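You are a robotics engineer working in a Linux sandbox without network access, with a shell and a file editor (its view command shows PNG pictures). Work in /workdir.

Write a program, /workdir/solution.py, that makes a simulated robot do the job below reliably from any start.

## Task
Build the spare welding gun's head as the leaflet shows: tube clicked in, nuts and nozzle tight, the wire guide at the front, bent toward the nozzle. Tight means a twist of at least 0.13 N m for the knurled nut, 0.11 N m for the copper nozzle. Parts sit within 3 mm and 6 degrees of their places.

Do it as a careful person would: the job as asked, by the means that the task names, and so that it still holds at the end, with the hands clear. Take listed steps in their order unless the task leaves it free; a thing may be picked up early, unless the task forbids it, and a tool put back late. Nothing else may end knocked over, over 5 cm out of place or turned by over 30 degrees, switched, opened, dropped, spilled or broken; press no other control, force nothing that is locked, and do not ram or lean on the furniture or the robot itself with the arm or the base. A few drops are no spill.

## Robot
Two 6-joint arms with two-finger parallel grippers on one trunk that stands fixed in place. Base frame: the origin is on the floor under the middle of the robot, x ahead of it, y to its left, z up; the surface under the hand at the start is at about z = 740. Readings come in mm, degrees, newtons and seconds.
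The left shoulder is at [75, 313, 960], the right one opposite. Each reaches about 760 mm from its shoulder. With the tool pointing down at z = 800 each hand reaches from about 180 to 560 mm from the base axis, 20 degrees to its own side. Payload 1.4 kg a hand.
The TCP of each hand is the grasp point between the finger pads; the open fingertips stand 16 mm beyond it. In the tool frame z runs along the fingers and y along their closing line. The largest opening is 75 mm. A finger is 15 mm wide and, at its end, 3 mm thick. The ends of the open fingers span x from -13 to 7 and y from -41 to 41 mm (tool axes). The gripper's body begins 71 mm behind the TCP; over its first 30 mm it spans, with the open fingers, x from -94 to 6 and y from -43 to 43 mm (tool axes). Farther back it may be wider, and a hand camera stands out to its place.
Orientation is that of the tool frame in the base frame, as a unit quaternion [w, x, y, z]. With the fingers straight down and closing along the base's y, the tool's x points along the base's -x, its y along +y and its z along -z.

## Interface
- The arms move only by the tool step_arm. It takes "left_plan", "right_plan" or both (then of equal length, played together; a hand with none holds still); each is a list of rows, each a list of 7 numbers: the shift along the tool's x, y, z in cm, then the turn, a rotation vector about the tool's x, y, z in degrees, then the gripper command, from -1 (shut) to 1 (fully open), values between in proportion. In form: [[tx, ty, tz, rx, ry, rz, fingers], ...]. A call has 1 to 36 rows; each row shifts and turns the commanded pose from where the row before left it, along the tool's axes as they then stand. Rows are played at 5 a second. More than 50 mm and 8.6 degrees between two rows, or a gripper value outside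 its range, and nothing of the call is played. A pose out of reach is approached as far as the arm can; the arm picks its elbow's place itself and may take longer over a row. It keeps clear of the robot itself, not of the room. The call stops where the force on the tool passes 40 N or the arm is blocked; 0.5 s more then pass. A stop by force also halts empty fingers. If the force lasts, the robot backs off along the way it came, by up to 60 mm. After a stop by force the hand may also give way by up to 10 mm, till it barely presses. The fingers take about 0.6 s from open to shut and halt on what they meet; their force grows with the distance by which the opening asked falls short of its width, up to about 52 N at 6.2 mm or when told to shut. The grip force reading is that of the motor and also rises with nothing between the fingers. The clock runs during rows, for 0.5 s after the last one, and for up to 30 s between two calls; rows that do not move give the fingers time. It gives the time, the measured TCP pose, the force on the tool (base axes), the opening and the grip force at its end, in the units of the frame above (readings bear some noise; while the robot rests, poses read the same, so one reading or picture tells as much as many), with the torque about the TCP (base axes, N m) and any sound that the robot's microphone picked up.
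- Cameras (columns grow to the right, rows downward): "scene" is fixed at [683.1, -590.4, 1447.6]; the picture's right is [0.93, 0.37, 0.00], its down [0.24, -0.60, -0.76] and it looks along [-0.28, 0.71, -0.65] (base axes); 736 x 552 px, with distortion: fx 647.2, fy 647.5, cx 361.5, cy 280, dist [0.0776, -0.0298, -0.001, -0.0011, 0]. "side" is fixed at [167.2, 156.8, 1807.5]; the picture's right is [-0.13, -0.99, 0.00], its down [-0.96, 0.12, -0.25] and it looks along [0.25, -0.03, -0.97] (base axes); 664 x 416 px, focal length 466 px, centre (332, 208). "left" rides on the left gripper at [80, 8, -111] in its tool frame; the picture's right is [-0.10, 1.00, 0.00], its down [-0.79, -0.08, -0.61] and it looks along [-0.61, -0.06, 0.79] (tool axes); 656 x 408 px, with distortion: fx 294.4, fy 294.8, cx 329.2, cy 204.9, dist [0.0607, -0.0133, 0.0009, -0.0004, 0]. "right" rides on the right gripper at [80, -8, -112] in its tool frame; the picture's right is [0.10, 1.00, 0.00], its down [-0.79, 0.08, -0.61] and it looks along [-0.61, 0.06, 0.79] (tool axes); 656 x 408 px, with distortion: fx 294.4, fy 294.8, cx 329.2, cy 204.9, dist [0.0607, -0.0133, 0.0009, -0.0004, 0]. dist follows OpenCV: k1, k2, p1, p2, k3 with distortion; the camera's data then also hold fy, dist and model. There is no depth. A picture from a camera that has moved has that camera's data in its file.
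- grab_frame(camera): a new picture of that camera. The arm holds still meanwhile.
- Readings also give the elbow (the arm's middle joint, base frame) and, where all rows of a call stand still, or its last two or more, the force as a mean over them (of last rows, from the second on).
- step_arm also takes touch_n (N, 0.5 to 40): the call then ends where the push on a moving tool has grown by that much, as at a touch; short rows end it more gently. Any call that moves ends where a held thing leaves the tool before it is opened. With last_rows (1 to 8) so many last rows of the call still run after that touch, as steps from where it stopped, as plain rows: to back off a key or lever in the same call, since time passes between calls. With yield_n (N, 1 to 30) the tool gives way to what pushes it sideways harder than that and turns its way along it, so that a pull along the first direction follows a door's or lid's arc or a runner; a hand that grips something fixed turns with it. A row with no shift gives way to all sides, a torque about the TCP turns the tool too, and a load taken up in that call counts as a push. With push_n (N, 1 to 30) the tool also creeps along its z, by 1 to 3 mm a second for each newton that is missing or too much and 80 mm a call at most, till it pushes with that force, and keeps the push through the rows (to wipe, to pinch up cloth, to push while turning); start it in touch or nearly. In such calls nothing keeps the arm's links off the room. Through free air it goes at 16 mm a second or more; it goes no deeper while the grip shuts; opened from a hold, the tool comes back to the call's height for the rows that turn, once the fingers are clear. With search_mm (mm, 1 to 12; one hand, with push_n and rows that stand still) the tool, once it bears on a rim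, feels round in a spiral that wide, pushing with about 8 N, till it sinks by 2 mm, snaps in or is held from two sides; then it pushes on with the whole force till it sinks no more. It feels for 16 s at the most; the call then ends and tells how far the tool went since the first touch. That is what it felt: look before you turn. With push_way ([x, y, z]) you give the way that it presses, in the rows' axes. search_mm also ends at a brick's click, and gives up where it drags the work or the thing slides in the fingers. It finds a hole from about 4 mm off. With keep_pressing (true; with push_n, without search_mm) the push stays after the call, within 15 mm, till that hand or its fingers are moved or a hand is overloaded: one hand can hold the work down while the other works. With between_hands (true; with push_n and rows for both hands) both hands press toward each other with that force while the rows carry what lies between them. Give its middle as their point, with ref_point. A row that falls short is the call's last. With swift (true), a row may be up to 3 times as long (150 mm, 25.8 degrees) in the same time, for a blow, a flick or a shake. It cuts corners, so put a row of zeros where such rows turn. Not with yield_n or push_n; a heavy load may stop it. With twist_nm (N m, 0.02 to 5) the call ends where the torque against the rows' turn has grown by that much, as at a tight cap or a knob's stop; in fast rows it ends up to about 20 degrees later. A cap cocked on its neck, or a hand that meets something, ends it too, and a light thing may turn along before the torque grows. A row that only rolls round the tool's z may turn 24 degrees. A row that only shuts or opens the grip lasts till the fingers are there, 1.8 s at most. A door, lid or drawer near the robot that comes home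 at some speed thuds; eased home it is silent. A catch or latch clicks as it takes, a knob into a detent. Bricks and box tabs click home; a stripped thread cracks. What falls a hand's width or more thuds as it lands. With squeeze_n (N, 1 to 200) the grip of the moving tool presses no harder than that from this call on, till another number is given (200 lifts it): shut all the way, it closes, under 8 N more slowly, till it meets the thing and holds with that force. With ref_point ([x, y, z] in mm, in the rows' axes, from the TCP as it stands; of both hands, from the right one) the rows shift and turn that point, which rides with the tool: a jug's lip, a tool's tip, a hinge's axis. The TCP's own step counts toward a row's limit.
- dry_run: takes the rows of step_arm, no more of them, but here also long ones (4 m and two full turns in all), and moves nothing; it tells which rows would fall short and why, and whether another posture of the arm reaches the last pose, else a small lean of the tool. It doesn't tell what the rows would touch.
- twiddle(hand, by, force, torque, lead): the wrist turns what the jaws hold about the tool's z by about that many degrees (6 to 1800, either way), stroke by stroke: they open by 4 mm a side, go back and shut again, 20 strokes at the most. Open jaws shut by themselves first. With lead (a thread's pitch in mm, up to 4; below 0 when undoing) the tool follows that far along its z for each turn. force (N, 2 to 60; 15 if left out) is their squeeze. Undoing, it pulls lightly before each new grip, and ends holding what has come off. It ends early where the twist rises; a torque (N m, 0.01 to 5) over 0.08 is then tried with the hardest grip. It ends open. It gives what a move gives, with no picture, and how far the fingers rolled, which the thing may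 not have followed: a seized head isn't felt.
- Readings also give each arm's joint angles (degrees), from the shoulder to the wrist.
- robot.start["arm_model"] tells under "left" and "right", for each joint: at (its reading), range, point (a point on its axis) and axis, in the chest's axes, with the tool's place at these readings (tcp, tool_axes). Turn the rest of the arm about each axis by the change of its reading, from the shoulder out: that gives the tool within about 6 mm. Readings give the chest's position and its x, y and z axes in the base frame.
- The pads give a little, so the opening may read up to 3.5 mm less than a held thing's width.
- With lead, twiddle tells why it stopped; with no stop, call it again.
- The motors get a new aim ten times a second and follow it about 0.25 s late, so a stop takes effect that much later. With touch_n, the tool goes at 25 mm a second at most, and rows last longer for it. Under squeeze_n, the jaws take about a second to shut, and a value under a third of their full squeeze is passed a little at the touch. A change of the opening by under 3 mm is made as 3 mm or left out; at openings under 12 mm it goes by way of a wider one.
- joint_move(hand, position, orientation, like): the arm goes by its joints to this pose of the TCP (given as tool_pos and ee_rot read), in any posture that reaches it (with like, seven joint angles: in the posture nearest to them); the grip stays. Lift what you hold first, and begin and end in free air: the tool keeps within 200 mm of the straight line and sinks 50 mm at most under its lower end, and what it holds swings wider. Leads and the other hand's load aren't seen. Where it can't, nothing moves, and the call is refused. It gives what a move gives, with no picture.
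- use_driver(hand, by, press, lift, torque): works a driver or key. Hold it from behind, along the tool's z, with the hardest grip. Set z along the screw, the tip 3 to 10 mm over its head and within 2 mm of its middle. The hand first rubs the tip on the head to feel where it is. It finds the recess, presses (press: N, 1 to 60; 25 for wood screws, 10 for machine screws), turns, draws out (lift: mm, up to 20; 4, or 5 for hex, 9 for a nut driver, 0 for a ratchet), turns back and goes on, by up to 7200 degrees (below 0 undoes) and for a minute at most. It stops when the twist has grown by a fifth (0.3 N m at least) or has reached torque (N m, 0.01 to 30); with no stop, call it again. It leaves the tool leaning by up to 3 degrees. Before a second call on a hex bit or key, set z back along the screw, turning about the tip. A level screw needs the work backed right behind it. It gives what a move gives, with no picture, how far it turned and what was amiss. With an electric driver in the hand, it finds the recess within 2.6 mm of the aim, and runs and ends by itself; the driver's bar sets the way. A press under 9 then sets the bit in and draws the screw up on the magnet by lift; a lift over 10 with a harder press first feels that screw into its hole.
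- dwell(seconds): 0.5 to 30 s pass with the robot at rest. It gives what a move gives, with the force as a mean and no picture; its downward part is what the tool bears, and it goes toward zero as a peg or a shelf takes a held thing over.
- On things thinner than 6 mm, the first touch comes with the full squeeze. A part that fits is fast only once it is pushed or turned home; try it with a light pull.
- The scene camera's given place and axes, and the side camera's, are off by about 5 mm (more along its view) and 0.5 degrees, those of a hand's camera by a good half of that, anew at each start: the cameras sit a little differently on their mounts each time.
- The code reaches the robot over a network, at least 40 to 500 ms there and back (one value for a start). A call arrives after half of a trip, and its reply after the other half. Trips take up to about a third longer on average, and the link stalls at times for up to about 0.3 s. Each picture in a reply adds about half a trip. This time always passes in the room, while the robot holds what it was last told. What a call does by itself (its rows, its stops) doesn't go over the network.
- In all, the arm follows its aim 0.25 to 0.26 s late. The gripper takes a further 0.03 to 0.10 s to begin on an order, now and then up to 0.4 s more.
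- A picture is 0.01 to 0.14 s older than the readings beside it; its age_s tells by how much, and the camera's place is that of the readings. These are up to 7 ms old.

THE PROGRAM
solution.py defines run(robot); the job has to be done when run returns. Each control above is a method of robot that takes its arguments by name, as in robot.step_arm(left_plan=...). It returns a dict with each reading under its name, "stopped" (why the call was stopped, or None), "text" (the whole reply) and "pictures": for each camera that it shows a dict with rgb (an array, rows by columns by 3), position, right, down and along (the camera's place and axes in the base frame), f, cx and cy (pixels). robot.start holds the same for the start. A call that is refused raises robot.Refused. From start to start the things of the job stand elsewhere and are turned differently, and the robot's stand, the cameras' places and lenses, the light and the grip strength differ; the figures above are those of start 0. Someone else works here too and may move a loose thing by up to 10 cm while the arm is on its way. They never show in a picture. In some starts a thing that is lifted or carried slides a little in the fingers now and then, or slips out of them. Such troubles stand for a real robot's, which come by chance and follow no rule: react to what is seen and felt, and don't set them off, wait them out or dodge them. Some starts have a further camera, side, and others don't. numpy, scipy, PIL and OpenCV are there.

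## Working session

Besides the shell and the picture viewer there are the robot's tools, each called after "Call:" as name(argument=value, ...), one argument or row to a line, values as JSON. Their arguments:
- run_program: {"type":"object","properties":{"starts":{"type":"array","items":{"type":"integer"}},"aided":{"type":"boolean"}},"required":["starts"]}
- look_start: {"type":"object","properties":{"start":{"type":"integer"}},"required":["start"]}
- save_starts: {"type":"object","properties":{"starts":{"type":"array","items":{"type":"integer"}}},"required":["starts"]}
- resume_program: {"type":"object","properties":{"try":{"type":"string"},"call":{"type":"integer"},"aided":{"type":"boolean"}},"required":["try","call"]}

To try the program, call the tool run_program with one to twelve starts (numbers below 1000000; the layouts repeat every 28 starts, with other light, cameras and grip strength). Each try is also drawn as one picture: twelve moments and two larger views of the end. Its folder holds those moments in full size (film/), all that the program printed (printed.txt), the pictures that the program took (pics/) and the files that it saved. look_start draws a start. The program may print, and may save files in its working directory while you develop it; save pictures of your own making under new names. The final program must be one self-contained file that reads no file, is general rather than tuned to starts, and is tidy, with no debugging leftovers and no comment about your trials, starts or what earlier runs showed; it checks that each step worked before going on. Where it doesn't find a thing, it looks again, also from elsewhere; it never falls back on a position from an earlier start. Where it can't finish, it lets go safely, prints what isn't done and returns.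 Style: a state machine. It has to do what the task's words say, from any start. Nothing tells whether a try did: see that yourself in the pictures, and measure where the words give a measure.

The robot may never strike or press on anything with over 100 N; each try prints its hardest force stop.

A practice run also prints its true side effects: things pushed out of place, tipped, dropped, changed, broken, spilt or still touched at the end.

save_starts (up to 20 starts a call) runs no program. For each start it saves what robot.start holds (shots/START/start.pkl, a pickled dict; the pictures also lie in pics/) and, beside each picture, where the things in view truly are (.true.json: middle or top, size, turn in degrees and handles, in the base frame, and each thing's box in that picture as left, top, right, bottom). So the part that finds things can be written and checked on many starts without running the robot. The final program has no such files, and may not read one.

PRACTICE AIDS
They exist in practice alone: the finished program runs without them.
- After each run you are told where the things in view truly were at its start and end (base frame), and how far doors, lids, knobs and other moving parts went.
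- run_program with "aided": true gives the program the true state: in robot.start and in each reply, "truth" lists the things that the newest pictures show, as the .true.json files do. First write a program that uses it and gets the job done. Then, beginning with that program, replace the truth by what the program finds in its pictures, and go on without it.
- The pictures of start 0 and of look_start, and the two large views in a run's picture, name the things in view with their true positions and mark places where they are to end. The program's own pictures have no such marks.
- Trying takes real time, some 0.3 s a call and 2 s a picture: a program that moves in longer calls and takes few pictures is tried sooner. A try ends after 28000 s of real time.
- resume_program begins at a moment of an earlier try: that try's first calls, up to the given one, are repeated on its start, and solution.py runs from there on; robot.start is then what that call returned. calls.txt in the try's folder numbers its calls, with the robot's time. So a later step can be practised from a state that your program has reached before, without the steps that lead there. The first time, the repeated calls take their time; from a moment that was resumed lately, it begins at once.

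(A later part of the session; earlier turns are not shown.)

Call:
run_program(
  starts=[104,105,106,107,108,109,110,111,112,113,116,123],
)

```text
start 104: the program ran to its end; ended at 1559 s after 608 calls; force stops 0; side effects: none; picture: runs/051_start104/film.png
truly, at the start (base frame, mm): collimator lens middle [329.0, 85.0, 746.0], turned 111.0 degrees; focus lens middle [453.0, 62.0, 746.0], turned -158.0 degrees; seal frame middle [612.0, -147.0, 744.0], turned 77.0 degrees; cover glass middle [422.0, 194.0, 746.0], turned 125.0 degrees; front plate middle [554.0, 142.0, 752.0], turned -103.0 degrees; guide arm middle [599.0, -52.0, 746.0], turned -23.0 degrees; wire guide middle [561.0, -332.0, 800.0], turned -90.0 degrees; knurled nut middle [285.0, -123.0, 750.0], turned -11.0 degrees; knurled nut middle [397.0, -55.0, 750.0], turned 23.0 degrees; scale tube middle [483.0, -332.0, 783.0], turned -90.0 degrees; copper nozzle middle [357.0, -196.0, 758.0], turned -56.0 degrees
truly, at the end (base frame, mm): collimator lens middle [498.0, -83.0, 828.0], turned 90.0 degrees; focus lens middle [498.0, -83.0, 840.0], turned -90.0 degrees; seal frame middle [498.0, -83.0, 850.0], turned 90.0 degrees; cover glass middle [498.0, -82.0, 861.0], turned 90.0 degrees; front plate middle [498.0, -83.0, 879.0], turned -90.0 degrees; guide arm middle [482.0, -83.0, 885.0], turned -90.0 degrees; wire guide middle [469.0, -83.0, 924.0], turned -90.0 degrees; knurled nut middle [498.0, -108.0, 889.0], turned 136.0 degrees; knurled nut middle [498.0, -56.0, 889.0], turned -35.0 degrees; scale tube middle [498.0, -83.0, 908.0], turned -124.0 degrees; copper nozzle middle [498.0, -83.0, 954.0], turned -145.0 degrees
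[284] Trouble in approach: the knurled nut is not where it was.
end: calls 608 t=1559.0 real=3178 todo 0

start 105: the program ran to its end; ended at 1779 s after 693 calls; force stops 0; side effects: none; picture: runs/051_start105/film.png
truly, at the start (base frame, mm): collimator lens middle [316.0, 280.0, 746.0], turned -18.0 degrees; focus lens middle [439.0, 274.0, 746.0], turned 78.0 degrees; seal frame middle [633.0, 351.0, 744.0], turned 35.0 degrees; cover glass middle [577.0, 234.0, 746.0], turned -142.0 degrees; front plate middle [634.0, -41.0, 752.0], turned -178.0 degrees; guide arm middle [452.0, -95.0, 746.0], turned 55.0 degrees; wire guide middle [561.0, -182.0, 800.0], turned -90.0 degrees; knurled nut middle [286.0, 205.0, 750.0], turned -54.0 degrees; knurled nut middle [451.0, -37.0, 750.0], turned -50.0 degrees; scale tube middle [483.0, -182.0, 783.0], turned -90.0 degrees; copper nozzle middle [300.0, -133.0, 758.0], turned -92.0 degrees; blue work t-shirt middle [496.0, -559.0, 777.0], its own corners (two of the hem, then the upper outer ends) [[397.0, -599.0, 742.0], [490.0, -525.0, 743.0], [405.0, -445.0, 741.0], [448.0, -615.0, 741.0]], the middle of its top edge [603.0, -456.0, 742.0], 14% lying open
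truly, at the end (base frame, mm): collimator lens middle [498.0, 68.0, 828.0], turned 90.0 degrees; focus lens middle [498.0, 68.0, 840.0], turned -90.0 degrees; seal frame middle [498.0, 68.0, 850.0], turned -90.0 degrees; cover glass middle [498.0, 68.0, 861.0], turned 90.0 degrees; front plate middle [499.0, 68.0, 879.0], turned -90.0 degrees; guide arm middle [482.0, 67.0, 885.0], turned -90.0 degrees; wire guide middle [470.0, 67.0, 925.0], turned -90.0 degrees; knurled nut middle [498.0, 94.0, 889.0], turned 25.0 degrees; knurled nut middle [498.0, 42.0, 889.0], turned -108.0 degrees; scale tube middle [499.0, 68.0, 908.0], turned -155.0 degrees; copper nozzle middle [499.0, 68.0, 954.0], turned -80.0 degrees; blue work t-shirt middle [496.0, -559.0, 777.0], its own corners (two of the hem, then the upper outer ends) [[397.0, -599.0, 742.0], [490.0, -525.0, 743.0], [405.0, -445.0, 741.0], [448.0, -615.0, 741.0]], the middle of its top edge [603.0, -456.0, 742.0], 14% lying open
[525] Trouble in fit: the guide arm does not go onto the boss.
end: calls 693 t=1779.0 real=3730 todo 0

start 106: the program ran to its end; ended at 1559 s after 720 calls; force stops 0; side effects: none; picture: runs/051_start106/film.png
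truly, at the start (base frame, mm): collimator lens middle [618.0, 471.0, 746.0], turned -141.0 degrees; focus lens middle [664.0, 334.0, 746.0], turned 78.0 degrees; seal frame middle [335.0, 247.0, 744.0], turned 14.0 degrees; cover glass middle [361.0, 415.0, 746.0], turned -114.0 degrees; front plate middle [528.0, 355.0, 752.0], turned 96.0 degrees; guide arm middle [530.0, -16.0, 746.0], turned 168.0 degrees; wire guide middle [561.0, -132.0, 800.0], turned -90.0 degrees; knurled nut middle [299.0, 55.0, 750.0], turned 110.0 degrees; knurled nut middle [452.0, 214.0, 750.0], turned -50.0 degrees; scale tube middle [483.0, -132.0, 783.0], turned -90.0 degrees; copper nozzle middle [428.0, -109.0, 758.0], turned -85.0 degrees; blue work t-shirt middle [496.0, -508.0, 777.0], its own corners (two of the hem, then the upper outer ends) [[398.0, -548.0, 742.0], [491.0, -475.0, 743.0], [405.0, -395.0, 741.0], [448.0, -565.0, 741.0]], the middle of its top edge [603.0, -406.0, 742.0], 14% lying open
truly, at the end (base frame, mm): collimator lens middle [498.0, 118.0, 828.0], turned 90.0 degrees; focus lens middle [498.0, 118.0, 840.0], turned -90.0 degrees; seal frame middle [498.0, 118.0, 850.0], turned 90.0 degrees; cover glass middle [498.0, 118.0, 861.0], turned -90.0 degrees; front plate middle [498.0, 118.0, 879.0], turned -90.0 degrees; guide arm middle [482.0, 118.0, 885.0], turned -90.0 degrees; wire guide middle [469.0, 118.0, 925.0], turned -90.0 degrees; knurled nut middle [498.0, 144.0, 889.0], turned -75.0 degrees; knurled nut middle [498.0, 92.0, 889.0], turned 158.0 degrees; scale tube middle [498.0, 118.0, 908.0], turned -119.0 degrees; copper nozzle middle [498.0, 118.0, 954.0], turned -65.0 degrees; blue work t-shirt middle [496.0, -508.0, 777.0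], its own corners (two of the hem, then the upper outer ends) [[398.0, -548.0, 742.0], [491.0, -475.0, 743.0], [405.0, -395.0, 741.0], [448.0, -565.0, 741.0]], the middle of its top edge [603.0, -406.0, 742.0], 14% lying open
[84] Trouble in approach: the seal frame is not where it was.
[494] Trouble in fit: the guide arm does not go onto the boss.
[560] Trouble in fit: the guide arm does not go onto the boss.
end: calls 720 t=1559.0 real=3319 todo 0

start 107: the program ran to its end; ended at 1376 s after 585 calls; force stops 0; side effects: none; picture: runs/051_start107/film.png
truly, at the start (base frame, mm): collimator lens middle [508.0, 150.0, 746.0], turned -86.0 degrees; focus lens middle [299.0, 159.0, 746.0], turned 78.0 degrees; seal frame middle [621.0, 166.0, 744.0], turned 133.0 degrees; cover glass middle [508.0, 276.0, 746.0], turned 12.0 degrees; front plate middle [628.0, 0.0, 752.0], turned -7.0 degrees; guide arm middle [422.0, 154.0, 746.0], turned -52.0 degrees; wire guide middle [561.0, -232.0, 800.0], turned -90.0 degrees; knurled nut middle [341.0, -66.0, 750.0], turned -95.0 degrees; knurled nut middle [396.0, 46.0, 750.0], turned -30.0 degrees; scale tube middle [483.0, -232.0, 783.0], turned -90.0 degrees; copper nozzle middle [406.0, -208.0, 749.0], turned -135.0 degrees; blue work t-shirt middle [496.0, -608.0, 777.0], its own corners (two of the hem, then the upper outer ends) [[398.0, -648.0, 742.0], [491.0, -575.0, 743.0], [405.0, -495.0, 741.0], [448.0, -665.0, 741.0]], the middle of its top edge [603.0, -506.0, 742.0], 14% lying open
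truly, at the end (base frame, mm): collimator lens middle [498.0, 18.0, 828.0], turned -90.0 degrees; focus lens middle [498.0, 18.0, 840.0], turned 90.0 degrees; seal frame middle [498.0, 18.0, 850.0], turned 90.0 degrees; cover glass middle [498.0, 18.0, 861.0], turned -90.0 degrees; front plate middle [498.0, 18.0, 879.0], turned -90.0 degrees; guide arm middle [482.0, 18.0, 885.0], turned -90.0 degrees; wire guide middle [470.0, 18.0, 925.0], turned -90.0 degrees; knurled nut middle [498.0, 44.0, 889.0], turned -76.0 degrees; knurled nut middle [498.0, -8.0, 889.0], turned -94.0 degrees; scale tube middle [498.0, 18.0, 908.0], turned -7.0 degrees; copper nozzle middle [498.0, 18.0, 954.0], turned 129.0 degrees; blue work t-shirt middle [496.0, -608.0, 777.0], its own corners (two of the hem, then the upper outer ends) [[398.0, -648.0, 742.0], [491.0, -575.0, 743.0], [405.0, -495.0, 741.0], [448.0, -665.0, 741.0]], the middle of its top edge [603.0, -506.0, 742.0], 14% lying open
end: calls 585 t=1375.9 real=3000 todo 0

start 108: the program ran to its end; ended at 1375 s after 556 calls; force stops 0; side effects: none; picture: runs/051_start108/film.png
truly, at the start (base frame, mm): collimator lens middle [637.0, -126.0, 746.0], turned 97.0 degrees; focus lens middle [398.0, -236.0, 746.0], turned -138.0 degrees; seal frame middle [389.0, 72.0, 744.0], turned 25.0 degrees; cover glass middle [535.0, 131.0, 746.0], turned -81.0 degrees; front plate middle [440.0, 198.0, 752.0], turned 147.0 degrees; guide arm middle [329.0, -361.0, 746.0], turned -8.0 degrees; wire guide middle [561.0, -332.0, 800.0], turned -90.0 degrees; knurled nut middle [411.0, -106.0, 750.0], turned -128.0 degrees; knurled nut middle [352.0, -110.0, 750.0], turned -127.0 degrees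; scale tube middle [483.0, -332.0, 783.0], turned -90.0 degrees; copper nozzle middle [381.0, -355.0, 749.0], turned -149.0 degrees
truly, at the end (base frame, mm): collimator lens middle [498.0, -83.0, 828.0], turned 90.0 degrees; focus lens middle [498.0, -83.0, 840.0], turned -90.0 degrees; seal frame middle [498.0, -83.0, 850.0], turned 90.0 degrees; cover glass middle [498.0, -83.0, 861.0], turned -90.0 degrees; front plate middle [498.0, -83.0, 879.0], turned -90.0 degrees; guide arm middle [482.0, -83.0, 885.0], turned -90.0 degrees; wire guide middle [469.0, -83.0, 924.0], turned -89.0 degrees; knurled nut middle [498.0, -56.0, 889.0], turned 167.0 degrees; knurled nut middle [498.0, -108.0, 889.0], turned 26.0 degrees; scale tube middle [498.0, -83.0, 908.0], turned -133.0 degrees; copper nozzle middle [498.0, -83.0, 954.0], turned 142.0 degrees
end: calls 556 t=1374.6 real=2856 todo 0

start 109: the program ran to its end; ended at 1306 s after 571 calls; force stops 0; side effects: none; picture: runs/051_start109/film.png
truly, at the start (base frame, mm): collimator lens middle [623.0, 328.0, 746.0], turned -13.0 degrees; focus lens middle [636.0, 219.0, 746.0], turned 96.0 degrees; seal frame middle [384.0, 330.0, 744.0], turned -172.0 degrees; cover glass middle [479.0, 421.0, 746.0], turned 141.0 degrees; front plate middle [328.0, 142.0, 752.0], turned -172.0 degrees; guide arm middle [377.0, -188.0, 746.0], turned -57.0 degrees; wire guide middle [561.0, -132.0, 800.0], turned -90.0 degrees; knurled nut middle [354.0, 263.0, 750.0], turned 164.0 degrees; knurled nut middle [323.0, 60.0, 750.0], turned 30.0 degrees; scale tube middle [483.0, -132.0, 783.0], turned -90.0 degrees; copper nozzle middle [392.0, 1.0, 758.0], turned -120.0 degrees; blue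 work t-shirt middle [496.0, -508.0, 777.0], its own corners (two of the hem, then the upper outer ends) [[398.0, -548.0, 742.0], [491.0, -475.0, 743.0], [405.0, -395.0, 741.0], [448.0, -565.0, 741.0]], the middle of its top edge [603.0, -406.0, 742.0], 14% lying open
truly, at the end (base frame, mm): collimator lens middle [498.0, 118.0, 828.0], turned -89.0 degrees; focus lens middle [498.0, 118.0, 840.0], turned 90.0 degrees; seal frame middle [498.0, 118.0, 850.0], turned -90.0 degrees; cover glass middle [498.0, 118.0, 861.0], turned -90.0 degrees; front plate middle [498.0, 118.0, 879.0], turned -90.0 degrees; guide arm middle [482.0, 118.0, 885.0], turned -90.0 degrees; wire guide middle [469.0, 119.0, 924.0], turned -90.0 degrees; knurled nut middle [498.0, 92.0, 889.0], turned -122.0 degrees; knurled nut middle [498.0, 144.0, 889.0], turned 83.0 degrees; scale tube middle [498.0, 118.0, 908.0], turned -100.0 degrees; copper nozzle middle [498.0, 118.0, 954.0], turned -45.0 degrees; blue work t-shirt middle [496.0, -508.0, 777.0], its own corners (two of the hem, then the upper outer ends) [[398.0, -548.0, 742.0], [491.0, -475.0, 743.0], [405.0, -395.0, 741.0], [448.0, -565.0, 741.0]], the middle of its top edge [603.0, -406.0, 742.0], 14% lying open
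[101] Trouble in approach: the seal frame is not where it was.
end: calls 571 t=1305.5 real=2663 todo 0

start 110: the program ran to its end; ended at 1406 s after 580 calls; force stops 0; side effects: none; picture: runs/051_start110/film.png
truly, at the start (base frame, mm): collimator lens middle [400.0, 161.0, 746.0], turned -103.0 degrees; focus lens middle [577.0, 235.0, 746.0], turned -90.0 degrees; seal frame middle [308.0, 145.0, 744.0], turned 137.0 degrees; cover glass middle [602.0, 45.0, 746.0], turned -74.0 degrees; front plate middle [402.0, 265.0, 752.0], turned -41.0 degrees; guide arm middle [607.0, -81.0, 746.0], turned -93.0 degrees; wire guide middle [561.0, -282.0, 800.0], turned -90.0 degrees; knurled nut middle [381.0, -43.0, 750.0], turned -87.0 degrees; knurled nut middle [380.0, -106.0, 750.0], turned -135.0 degrees; scale tube middle [483.0, -282.0, 783.0], turned -90.0 degrees; copper nozzle middle [441.0, -195.0, 749.0], turned -16.0 degrees
truly, at the end (base frame, mm): collimator lens middle [498.0, -32.0, 828.0], turned -90.0 degrees; focus lens middle [498.0, -32.0, 840.0], turned -90.0 degrees; seal frame middle [498.0, -32.0, 850.0], turned 90.0 degrees; cover glass middle [498.0, -32.0, 861.0], turned -90.0 degrees; front plate middle [498.0, -33.0, 879.0], turned -90.0 degrees; guide arm middle [482.0, -33.0, 885.0], turned -90.0 degrees; wire guide middle [470.0, -33.0, 924.0], turned -89.0 degrees; knurled nut middle [498.0, -58.0, 889.0], turned -16.0 degrees; knurled nut middle [498.0, -6.0, 889.0], turned -50.0 degrees; scale tube middle [498.0, -33.0, 908.0], turned -134.0 degrees; copper nozzle middle [498.0, -33.0, 954.0], turned 153.0 degrees; blue work t-shirt middle [496.0, -659.0, 777.0], its own corners (two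 of the hem, then the upper outer ends) [[397.0, -699.0, 742.0], [490.0, -625.0, 743.0], [405.0, -545.0, 741.0], [448.0, -715.0, 741.0]], the middle of its top edge [603.0, -556.0, 742.0], 14% lying open
end: calls 580 t=1406.0 real=3077 todo 0

start 111: the program ran to its end; ended at 1317 s after 586 calls; force stops 0; side effects: none; picture: runs/051_start111/film.png
truly, at the start (base frame, mm): collimator lens middle [605.0, 145.0, 746.0], turned 119.0 degrees; focus lens middle [580.0, 259.0, 746.0], turned -153.0 degrees; seal frame middle [302.0, -45.0, 744.0], turned 122.0 degrees; cover glass middle [511.0, 397.0, 746.0], turned 92.0 degrees; front plate middle [347.0, 232.0, 752.0], turned 156.0 degrees; guide arm middle [456.0, -147.0, 746.0], turned 19.0 degrees; wire guide middle [561.0, -232.0, 800.0], turned -90.0 degrees; knurled nut middle [427.0, 111.0, 750.0], turned -33.0 degrees; knurled nut middle [350.0, -135.0, 750.0], turned 53.0 degrees; scale tube middle [483.0, -232.0, 783.0], turned -90.0 degrees; copper nozzle middle [306.0, -234.0, 749.0], turned 106.0 degrees
truly, at the end (base frame, mm): collimator lens middle [498.0, 17.0, 828.0], turned 90.0 degrees; focus lens middle [498.0, 17.0, 840.0], turned 90.0 degrees; seal frame middle [498.0, 17.0, 850.0], turned 90.0 degrees; cover glass middle [498.0, 18.0, 861.0], turned -90.0 degrees; front plate middle [498.0, 18.0, 879.0], turned 90.0 degrees; guide arm middle [482.0, 17.0, 885.0], turned -90.0 degrees; wire guide middle [470.0, 17.0, 925.0], turned -90.0 degrees; knurled nut middle [498.0, 44.0, 889.0], turned -22.0 degrees; knurled nut middle [498.0, -8.0, 889.0], turned 16.0 degrees; scale tube middle [498.0, 18.0, 908.0], turned -27.0 degrees; copper nozzle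 middle [498.0, 18.0, 954.0], turned -174.0 degrees; blue work t-shirt middle [496.0, -609.0, 777.0], its own corners (two of the hem, then the upper outer ends) [[397.0, -649.0, 742.0], [490.0, -575.0, 743.0], [405.0, -495.0, 741.0], [448.0, -665.0, 741.0]], the middle of its top edge [603.0, -506.0, 742.0], 14% lying open
[28] Trouble in approach: the collimator lens is not where it was.
end: calls 586 t=1316.7 real=2831 todo 0

start 112: the program ran to its end; ended at 1545 s after 613 calls; force stops 0; side effects: none; picture: runs/051_start112/film.png
truly, at the start (base frame, mm): collimator lens middle [354.0, 302.0, 746.0], turned 110.0 degrees; focus lens middle [538.0, 261.0, 746.0], turned 149.0 degrees; seal frame middle [503.0, 400.0, 744.0], turned 180.0 degrees; cover glass middle [614.0, 359.0, 746.0], turned 39.0 degrees; front plate middle [368.0, 173.0, 752.0], turned -41.0 degrees; guide arm middle [563.0, 161.0, 746.0], turned 60.0 degrees; wire guide middle [561.0, -182.0, 800.0], turned -90.0 degrees; knurled nut middle [448.0, 187.0, 750.0], turned -75.0 degrees; knurled nut middle [378.0, 87.0, 750.0], turned 177.0 degrees; scale tube middle [483.0, -182.0, 783.0], turned -90.0 degrees; copper nozzle middle [397.0, -244.0, 749.0], turned 171.0 degrees
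truly, at the end (base frame, mm): collimator lens middle [498.0, 67.0, 828.0], turned -90.0 degrees; focus lens middle [498.0, 67.0, 840.0], turned 90.0 degrees; seal frame middle [498.0, 67.0, 850.0], turned 90.0 degrees; cover glass middle [498.0, 67.0, 861.0], turned -90.0 degrees; front plate middle [498.0, 67.0, 879.0], turned 90.0 degrees; guide arm middle [482.0, 67.0, 885.0], turned -90.0 degrees; wire guide middle [470.0, 67.0, 925.0], turned -89.0 degrees; knurled nut middle [498.0, 42.0, 889.0], turned -76.0 degrees; knurled nut middle [498.0, 94.0, 889.0], turned -6.0 degrees; scale tube middle [498.0, 67.0, 908.0], turned -158.0 degrees; copper nozzle middle [498.0, 67.0, 954.0], turned 49.0 degrees; blue work t-shirt middle [496.0, -559.0, 777.0], its own corners (two of the hem, then the upper outer ends) [[397.0, -599.0, 742.0], [490.0, -525.0, 743.0], [405.0, -445.0, 741.0], [448.0, -615.0, 741.0]], the middle of its top edge [603.0, -456.0, 742.0], 14% lying open
end: calls 613 t=1545.2 real=3180 todo 0

start 113: the program ran to its end; ended at 1730 s after 776 calls; force stops 0; side effects: none; picture: runs/051_start113/film.png
truly, at the start (base frame, mm): collimator lens middle [435.0, 195.0, 746.0], turned -94.0 degrees; focus lens middle [666.0, -38.0, 746.0], turned 112.0 degrees; seal frame middle [532.0, 402.0, 744.0], turned -131.0 degrees; cover glass middle [629.0, 257.0, 746.0], turned 87.0 degrees; front plate middle [543.0, 229.0, 752.0], turned -6.0 degrees; guide arm middle [512.0, -112.0, 746.0], turned -154.0 degrees; wire guide middle [611.0, -232.0, 800.0], turned -90.0 degrees; knurled nut middle [450.0, 61.0, 750.0], turned -111.0 degrees; knurled nut middle [446.0, -146.0, 750.0], turned -128.0 degrees; scale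 tube middle [533.0, -232.0, 783.0], turned -90.0 degrees; copper nozzle middle [409.0, -197.0, 758.0], turned -119.0 degrees; blue work t-shirt middle [546.0, -609.0, 777.0], its own corners (two of the hem, then the upper outer ends) [[447.0, -649.0, 742.0], [540.0, -575.0, 743.0], [455.0, -495.0, 741.0], [498.0, -665.0, 741.0]], the middle of its top edge [653.0, -506.0, 742.0], 14% lying open
truly, at the end (base frame, mm): collimator lens middle [548.0, 17.0, 828.0], turned -89.0 degrees; focus lens middle [548.0, 18.0, 840.0], turned 91.0 degrees; seal frame middle [548.0, 18.0, 850.0], turned 90.0 degrees; cover glass middle [548.0, 17.0, 861.0], turned -90.0 degrees; front plate middle [548.0, 17.0, 879.0], turned 90.0 degrees; guide arm middle [532.0, 17.0, 885.0], turned -90.0 degrees; wire guide middle [520.0, 17.0, 925.0], turned -90.0 degrees; knurled nut middle [548.0, -8.0, 889.0], turned -142.0 degrees; knurled nut middle [548.0, 44.0, 889.0], turned -149.0 degrees; scale tube middle [548.0, 17.0, 908.0], turned -144.0 degrees; copper nozzle middle [548.0, 17.0, 954.0], turned 131.0 degrees; blue work t-shirt middle [546.0, -609.0, 777.0], its own corners (two of the hem, then the upper outer ends) [[447.0, -649.0, 742.0], [540.0, -575.0, 743.0], [455.0, -495.0, 741.0], [498.0, -665.0, 741.0]], the middle of its top edge [653.0, -506.0, 742.0], 14% lying open
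[194] Trouble in approach: the cover glass is not where it was.
[614] Trouble in fit: the copper nozzle slipped out of the fingers.
end: calls 776 t=1729.9 real=3676 todo 0

start 116: the program ran to its end; ended at 1261 s after 524 calls; force stops 0; side effects: none; picture: runs/051_start116/film.png
truly, at the start (base frame, mm): collimator lens middle [347.0, 443.0, 746.0], turned 79.0 degrees; focus lens middle [199.0, 435.0, 746.0], turned -129.0 degrees; seal frame middle [490.0, 395.0, 744.0], turned 157.0 degrees; cover glass middle [195.0, 580.0, 746.0], turned 153.0 degrees; front plate middle [576.0, 309.0, 752.0], turned 152.0 degrees; guide arm middle [439.0, 125.0, 746.0], turned 139.0 degrees; wire guide middle [632.0, 162.0, 800.0], turned -45.0 degrees; knurled nut middle [230.0, 296.0, 750.0], turned -50.0 degrees; knurled nut middle [321.0, 257.0, 750.0], turned 81.0 degrees; scale tube middle [576.0, 107.0, 783.0], turned -45.0 degrees; copper nozzle middle [579.0, 29.0, 758.0], turned -36.0 degrees
truly, at the end (base frame, mm): collimator lens middle [411.0, 294.0, 828.0], turned -45.0 degrees; focus lens middle [410.0, 294.0, 840.0], turned 135.0 degrees; seal frame middle [410.0, 294.0, 850.0], turned 135.0 degrees; cover glass middle [410.0, 294.0, 861.0], turned -45.0 degrees; front plate middle [410.0, 295.0, 879.0], turned 135.0 degrees; guide arm middle [399.0, 283.0, 885.0], turned -45.0 degrees; wire guide middle [390.0, 274.0, 924.0], turned -45.0 degrees; knurled nut middle [429.0, 276.0, 889.0], turned -158.0 degrees; knurled nut middle [392.0, 313.0, 889.0], turned 57.0 degrees; scale tube middle [410.0, 295.0, 908.0], turned -112.0 degrees; copper nozzle middle [410.0, 295.0, 954.0], turned 35.0 degrees; gun leaflet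 middle [625.0, 516.0, 873.0], turned -47.0 degrees
[26] Trouble in approach: the collimator lens is not where it was.
[271] Trouble in fit: the left arm did not get to its goal.
end: calls 524 t=1260.5 real=2572 todo 0

start 123: the program ran to its end; ended at 1469 s after 678 calls; force stops 0; side effects: none; picture: runs/051_start123/film.png
truly, at the start (base frame, mm): collimator lens middle [653.0, -17.0, 746.0], turned 64.0 degrees; focus lens middle [568.0, 278.0, 746.0], turned 32.0 degrees; seal frame middle [355.0, 5.0, 744.0], turned 109.0 degrees; cover glass middle [447.0, 303.0, 746.0], turned 73.0 degrees; front plate middle [441.0, 147.0, 752.0], turned -169.0 degrees; guide arm middle [499.0, -71.0, 746.0], turned -125.0 degrees; wire guide middle [611.0, -182.0, 800.0], turned -90.0 degrees; knurled nut middle [532.0, 174.0, 750.0], turned -68.0 degrees; knurled nut middle [420.0, -24.0, 750.0], turned -116.0 degrees; scale tube middle [533.0, -182.0, 783.0], turned -90.0 degrees; copper nozzle middle [330.0, -110.0, 758.0], turned -102.0 degrees; blue work t-shirt middle [546.0, -558.0, 777.0], its own corners (two of the hem, then the upper outer ends) [[448.0, -598.0, 742.0], [541.0, -525.0, 743.0], [455.0, -445.0, 741.0], [498.0, -615.0, 741.0]], the middle of its top edge [653.0, -456.0, 742.0], 14% lying open
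truly, at the end (base frame, mm): collimator lens middle [548.0, 68.0, 828.0], turned 90.0 degrees; focus lens middle [548.0, 68.0, 840.0], turned 90.0 degrees; seal frame middle [548.0, 68.0, 850.0], turned 90.0 degrees; cover glass middle [548.0, 68.0, 861.0], turned 90.0 degrees; front plate middle [548.0, 68.0, 879.0], turned -90.0 degrees; guide arm middle [532.0, 67.0, 885.0], turned -90.0 degrees; wire guide middle [520.0, 67.0, 925.0], turned -90.0 degrees; knurled nut middle [548.0, 42.0, 889.0], turned -128.0 degrees; knurled nut middle [548.0, 94.0, 889.0], turned -168.0 degrees; scale tube middle [548.0, 68.0, 908.0], turned -132.0 degrees; copper nozzle middle [548.0, 68.0, 954.0], turned -126.0 degrees; blue work t-shirt middle [546.0, -558.0, 777.0], its own corners (two of the hem, then the upper outer ends) [[448.0, -598.0, 742.0], [541.0, -525.0, 743.0], [455.0, -445.0, 741.0], [498.0, -615.0, 741.0]], the middle of its top edge [653.0, -456.0, 742.0], 14% lying open
[81] Trouble in approach: the focus lens is not where it was.
end: calls 678 t=1468.7 real=3102 todo 0
```

```bash
cd /workdir/runs; for d in 051_*; do echo "$d $(grep -E 'stroke 0\.1[35]' $d/trace.txt | sed 's/.*stroke \([0-9.]*\) -> \([-0-9]*\) \([A-Za-z]*\).* M \([-0-9.]*\).*/\1:\2\3:M\4/' | tr '\n' ' ') | $(grep inspect $d/trace.txt | tail -1 | cut -c1-50)"; done; awk '/NEXT_PART guide/{f=1} /NEXT_PART copper/{f=0} f' 051_start106/trace.txt | cut -c1-200 | head -120
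```

```text
051_start104 0.15:1True:M-0.14 0.15:2True:M-0.05 0.13:2True:M-0.13  |   inspect [-0.3 -0.3 -0.9 0.4 -0.3 -0.0] v126 q0.8
051_start105 0.15:0True:M-0.04 0.15:1True:M-0.1 0.13:1True:M-0.05  |   inspect [-0.2 -0.7 -0.7 -0.0 -0.6 -0.0] v151 q0.
051_start106 0.15:1True:M-0.02 0.15:7True:M-0.1 0.13:1True:M-0.04  |   inspect [-0.4 -0.3 -0.8 0.2 -0.7 -0.0] v161 q0.8
051_start107 0.15:1True:M-0.07 0.15:1True:M-0.07 0.13:0True:M-0.1  |   inspect [-0.1 -0.4 -0.8 0.2 -0.4 0.1] v113 q0.83
051_start108 0.15:1True:M-0.19 0.15:1True:M-0.08 0.13:13True:M-0.07  |   inspect [-0.3 -0.4 -0.9 0.5 -0.6 0.1] v106 q0.80
051_start109 0.15:1True:M-0.08 0.15:1True:M-0.03 0.13:1True:M-0.09  |   inspect [-0.2 0.3 -0.9 2.0 -0.8 0.2] v115 q0.83 
051_start110 0.15:1True:M-0.17 0.15:3True:M-0.18 0.13:3True:M-0.09  |   inspect [-0.1 -0.3 -1.1 0.8 -0.4 0.1] v109 q0.80
051_start111 0.15:5True:M-0.19 0.15:2True:M-0.13 0.13:1True:M-0.12  |   inspect [-0.6 -0.3 0.1 -0.1 -1.0 0.0] v112 q0.82
051_start112 0.15:6True:M-0.07 0.15:1True:M-0.15 0.13:2True:M-0.11  |   inspect [-0.3 -0.3 -0.7 0.1 -0.5 -0.0] v128 q0.8
051_start113 0.15:1True:M-0.11 0.15:1True:M-0.08 0.13:1True:M0.02  |   inspect [-0.8 -0.6 0.0 -0.6 -1.1 -0.0] v143 q0.8
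051_start116 0.15:3True:M-0.18 0.15:1True:M-0.13 0.13:2True:M-0.07  |   inspect [0.1 -0.8 -0.2 0.6 1.1 -0.0] v97 q0.83 c
051_start123 0.15:3True:M-0.09 0.15:2True:M-0.09 0.13:2True:M-0.09  |   inspect [-0.5 -0.7 -0.7 0.2 -0.6 0.1] v133 q0.83
[395] t=900 NEXT_PART guide arm
[395] t=900 PLAN guide arm
  right width 3.5 open 25 tilt 24->24 tcp [-12.0 9.5 21.0] STAGE [155.0 -120.0] at [149.9 28.2 -0.0] lean 0
[395] t=900 APPROACH guide arm
   v81 gun q0.84 c0.86 n87; guid q0.85 c0.95 n107; wire q0.84 c0.93 n97
[398] t=938 TAKE guide arm
  [401] glance tool-in-goal [-0.3 -0.5 -19.0 -0.1 0.2 0.0] goal moved [-0.0 0.0 -0.0] v82 gun q0.86 c0.83 n67; guid q0.87 c0.93 n98
[409] t=950 SET_DOWN guide arm
[415] t=960 PLAN guide arm
  left width 17.7 open 36 tilt 28->28 tcp [-0.0 -39.3 19.4] FIT at [155.0 -120.0 0.0] lean 0
[415] t=960 APPROACH guide arm
   v84 gun q0.82 c0.74 n83; bloc FAIL q0.73 c0.28 n54; guid q0.85 c0.93 n133; copp q0.80 c0.95 n92
[418] t=973 TAKE guide arm
  [421] glance tool-in-goal [1.6 -0.1 -18.5 -0.1 0.3 0.0] goal moved [0.2 0.1 -0.0] v85 gun q0.83 c0.76 n56; guid q0.83 c0.88 n133
[428] t=983 FIT guide arm
  [438] hover  off [0.4 -0.2 2.4] rot [0.3 -0.1 0.1] lead [1.3 2.8 5.3] F [1.3 -0.9 -0.4] v90 guid q0.84 c0.77 n69 
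  [439] land   off [1.0 -0.8 2.6] rot [0.4 -0.1 0.1] lead [0.6 4.2 2.6] F [0.5 -0.1 -0.1] 
  [440] land   off [-0.3 0.4 4.0] rot [0.4 -0.2 0.2] lead [1.7 3.1 1.2] F [0.9 -0.9 1.0] 
  [441] lower  off [0.6 -0.0 3.7] rot [0.4 -0.2 0.1] lead [1.0 3.5 1.5] F [1.5 -0.7 0.3] 
  [442] lower  off [1.2 0.6 3.6] rot [0.4 -0.2 0.1] lead [0.5 3.0 1.6] F [-0.4 0.6 0.6] 
  [443] lower  off [1.5 0.1 2.3] rot [0.4 -0.1 0.0] lead [0.1 3.6 2.9] F [-2.4 1.7 -1.5] 
  [444] lower  off [0.4 -0.4 -1.8] rot [0.2 0.0 0.2] lead [1.1 3.9 6.9] F [-1.4 0.8 -2.1] 
  [445] hook_o off [-1.0 1.3 12.4] rot [3.0 2.2 -0.4] lead [0.3 5.4 -6.9] F [-4.9 1.1 2.5] 
  [453] hover  off [0.1 -0.3 2.7] rot [-0.0 -0.2 -0.0] lead [0.0 3.7 5.4] F [0.9 -1.2 -0.1] v94 guid q0.87 c0.76 n57 
  [454] hook_o off [1.5 1.9 12.4] rot [-0.5 -2.6 2.0] lead [1.6 -0.2 -6.1] F [1.9 -1.1 5.3] 
  [462] hover  off [1.8 -0.9 3.4] rot [0.1 -0.0 -0.2] lead [0.7 3.2 4.7] F [5.3 -3.3 0.2] v98 guid q0.87 c0.80 n59 
  [463] hook_o off [0.7 -0.9 10.4] rot [2.2 -2.3 -2.0] lead [1.5 8.5 -3.8] F [-5.4 2.6 1.2] 
  [467] hover  off [-0.7 -0.5 3.8] rot [-0.3 -0.0 0.6] lead [0.9 4.0 1.6] F [0.1 0.5 -0.8] v100 guid q0.86 c0.74 n56 
  [468] hook_o off [0.3 3.4 11.9] rot [-0.2 2.1 0.3] lead [-2.4 -1.5 -9.2] F [0.6 -1.2 4.7] 
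  [474] hover  off [-0.5 0.3 4.3] rot [-0.0 -0.1 0.2] lead [-0.7 3.9 4.6] F [1.3 -1.2 -0.1] v103 guid q0.86 c0.71 n57 
  [475] hook_o off [-0.1 0.9 11.6] rot [3.0 2.3 3.1] lead [-2.7 6.3 -6.8] F [-5.1 2.0 2.5] 
  [477] hover  off [-0.8 0.4 4.3] rot [0.4 -0.0 0.1] lead [-0.1 3.6 4.3] F [1.6 -0.8 -1.3] v104 guid q0.86 c0.76 n56 
  [478] hook_o off [1.7 2.1 12.0] rot [-0.8 -2.7 -3.8] lead [0.7 -0.3 -6.6] F [0.7 0.1 4.2] 
  [482] hover  off [-0.1 0.0 6.6] rot [0.0 -0.0 0.3] lead [-0.7 4.0 0.5] F [4.4 -2.0 0.1] v106 guid q0.87 c0.73 n57 
  [483] hook_o off [-0.9 -0.1 11.2] rot [3.1 -1.7 6.0] lead [3.3 6.7 -9.5] F [-1.5 0.0 5.5] 
  [487] hover  off [0.1 -0.2 5.1] rot [-0.1 0.1 0.0] lead [-1.2 3.9 1.3] F [1.2 -0.7 -0.3] v108 guid q0.86 c0.79 n57 
  [488] hook_o off [0.0 2.0 11.7] rot [-0.4 1.6 -6.2] lead [-3.7 0.0 -9.3] F [-0.1 -1.2 3.4] 
  [494] hover  off [0.0 0.7 4.2] rot [-0.0 -0.1 0.2] lead [0.2 3.9 3.3] F [1.4 0.4 -1.3] v111 guid q0.86 c0.74 n57 
[494] TROUBLE the guide arm does not go onto the boss v111 gun q0.86 c0.89 n110; knur q0.79 c0.94 n77; fron q0.86 c0.96 n56; scal q0.79 c0.77 n54; knur q0.77 c0.89 n53; coll q0.89 c0.87 n42; focu q0.8
[494] t=1108 RECOVER guide arm
[497] t=1113 FIT guide arm
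  [503] hover  off [-0.1 0.1 4.9] rot [-0.2 0.1 -0.4] lead [1.9 1.8 3.0] F [-2.9 1.3 -2.5] v114 guid q0.84 c0.79 n68 
  [504] land   off [1.0 0.5 1.6] rot [0.2 -0.2 -0.2] lead [0.2 1.4 1.6] F [0.9 -0.4 0.3] 
  [505] lower  off [0.9 0.4 2.0] rot [0.3 -0.4 -0.1] lead [0.4 1.6 1.3] F [0.8 -0.1 0.5] 
  [506] lower  off [-0.2 -0.0 3.1] rot [0.4 -0.4 -0.1] lead [1.5 2.1 0.2] F [3.8 -2.5 0.7] 
  [507] lower  off [1.4 0.2 4.0] rot [0.6 -0.5 -0.3] lead [0.1 2.0 -0.5] F [0.2 -0.4 -0.2] 
  [508] lower  off [1.2 -0.6 -0.1] rot [0.4 -0.3 -0.2] lead [0.2 2.7 3.5] F [2.6 -0.8 -1.1] 
  [509] hook_o off [-0.6 1.5 11.4] rot [3.2 2.1 -0.5] lead [-0.7 3.8 -7.6] F [-6.7 1.8 1.9] 
  [515] hover  off [-0.8 -0.4 3.1] rot [0.3 -0.1 0.2] lead [-0.2 1.7 0.7] F [0.1 -0.4 0.1] v117 guid q0.87 c0.75 n56 
  [516] hook_o off [1.0 1.8 11.9] rot [-0.7 -2.4 2.0] lead [1.8 -2.4 -10.5] F [0.0 0.0 4.5] 
  [520] hover  off [-0.4 0.1 1.6] rot [-0.0 0.2 0.0] lead [2.1 1.7 4.3] F [-2.0 0.7 -2.4] v119 guid q0.87 c0.76 n57 
  [521] hook_o off [0.8 -0.1 11.5] rot [3.1 -2.3 -2.0] lead [3.2 5.1 -6.3] F [-3.4 2.8 4.0] 
  [525] hover  off [0.7 0.5 4.6] rot [-0.1 -0.1 0.2] lead [0.5 0.9 -0.4] F [2.9 -0.8 0.5] v121 guid q0.87 c0.77 n57 
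  [526] hook_o off [-0.2 3.4 12.3] rot [-0.0 1.8 0.1] lead [-1.5 -4.2 -11.5] F [2.8 -1.7 4.2] 
  [534] hover  off [-0.5 0.3 4.7] rot [0.0 -0.1 0.3] lead [1.7 2.1 3.5] F [1.1 -0.8 0.5] v125 guid q0.86 c0.71 n57 
  [535] hook_o off [-0.7 1.1 11.6] rot [3.1 2.2 3.2] lead [0.1 4.0 -7.7] F [-4.2 0.8 3.2] 
  [541] hover  off [0.3 0.1 4.1] rot [0.0 -0.3 -0.3] lead [0.6 2.5 3.5] F [1.3 -1.2 -0.2] v128 guid q0.87 c0.76 n57 
  [542] hook_o off [1.7 1.8 11.9] rot [-0.8 -2.5 -3.8] lead [1.9 -1.5 -7.4] F [1.2 0.0 4.3] 
  [546] hover  off [-0.3 -0.4 7.0] rot [0.0 -0.3 0.5] lead [1.5 0.9 0.7] F [-0.8 -0.4 0.7] v130 guid q0.87 c0.71 n57 
  [547] hook_o off [-1.1 -0.6 11.2] rot [3.0 -1.5 5.9] lead [5.8 5.1 -10.2] F [-5.9 2.4 4.7] 
  [553] hover  off [-0.5 -0.4 3.3] rot [0.1 0.0 -0.2] lead [1.5 1.4 0.8] F [-0.6 0.5 0.2] v133 guid q0.88 c0.74 n57 
  [554] hook_o off [0.3 1.3 11.8] rot [-0.7 1.8 -6.3] lead [-1.6 -1.9 -10.0] F [-0.3 -1.1 4.4] 
  [560] hover  off [-0.6 -0.5 2.9] rot [-0.1 0.0 0.3] lead [2.7 2.2 4.7] F [2.4 0.0 0.4] v136 guid q0.88 c0.74 n57 
[560] TROUBLE the guide arm does not go onto the boss v136 gun q0.86 c0.88 n114; knur q0.77 c0.97 n72; fron q0.88 c0.96 n56; scal q0.77 c0.73 n55; knur q0.79 c0.88 n49; coll q0.89 c0.88 n42; focu q0.8
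[560] t=1232 RECOVER guide arm
[563] t=1237 SET_DOWN guide arm
[569] t=1248 PLAN guide arm
  left width 17.7 open 36 tilt 10->10 tcp [-0.0 -34.7 21.4] FIT at [155.0 -120.0 0.0] lean 0
[569] t=1248 APPROACH guide arm
   v138 bloc q0.82 c0.47 n112; guid q0.86 c0.89 n133; wire q0.82 c0.88 n93
[571] t=1256 TAKE guide arm
  [574] glance tool-in-goal [-1.0 0.1 -20.3 0.0 -0.1 -0.3] goal moved [0.2 -0.0 -0.0] v139 guid q0.86 c0.89 n133
[581] t=1265 FIT guide arm
  [589] hover  off [-0.3 0.6 6.0] rot [-0.0 -0.1 0.1] lead [0.6 0.1 1.6] F [1.9 -0.1 0.0] v143 guid q0.86 c0.86 n66 
  [590] land   off [1.8 0.2 -1.3] rot [-0.1 -0.1 0.1] lead [-1.1 -0.2 2.6] F [2.8 -0.5 -0.2] 
  [591] lower  off [1.1 -0.7 -2.6] rot [-0.3 0.0 0.1] lead [-0.6 0.6 3.6] F [-1.5 1.3 -1.9] 
  [592] lower  off [1.4 -0.5 -1.9] rot [-0.1 -0.1 0.0] lead [-0.7 0.6 3.2] F [1.5 -1.0 -0.4] 
  [593] lower  off [1.4 -0.9 -1.8] rot [-0.1 -0.1 0.0] lead [-0.7 1.0 3.1] F [-1.7 0.7 -1.4] 
  [594] lower  off [0.5 -0.4 -3.8] rot [-0.1 -0.1 0.2] lead [0.1 0.5 5.1] F [-3.5 1.4 -3.1] 
  [595] hook_o off [1.8 1.9 1.0] rot [2.7 -1.9 0.1] lead [1.7 1.4 0.8] F [-2.0 1.4 -1.0] 
  [596] lower  off [1.4 2.1 7.0] rot [1.5 -0.8 -0.0] lead [-0.4 -1.2 -4.7] F [-2.8 1.3 -0.2] 
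  [597] lower  off [1.4 0.9 0.8] rot [0.9 -0.2 -0.1] lead [-0.6 -0.3 1.1] F [-3.3 2.1 -1.2] 
[597] t=1295 RELEASE guide arm
[598] t=1297 CHECK guide arm
  inspect [0.5 0.2 -0.1 0.1 0.1 -0.1] v144 q0.88 c0.84 
== checkpoint 9 call 599 t=1297.2 real=2731
```

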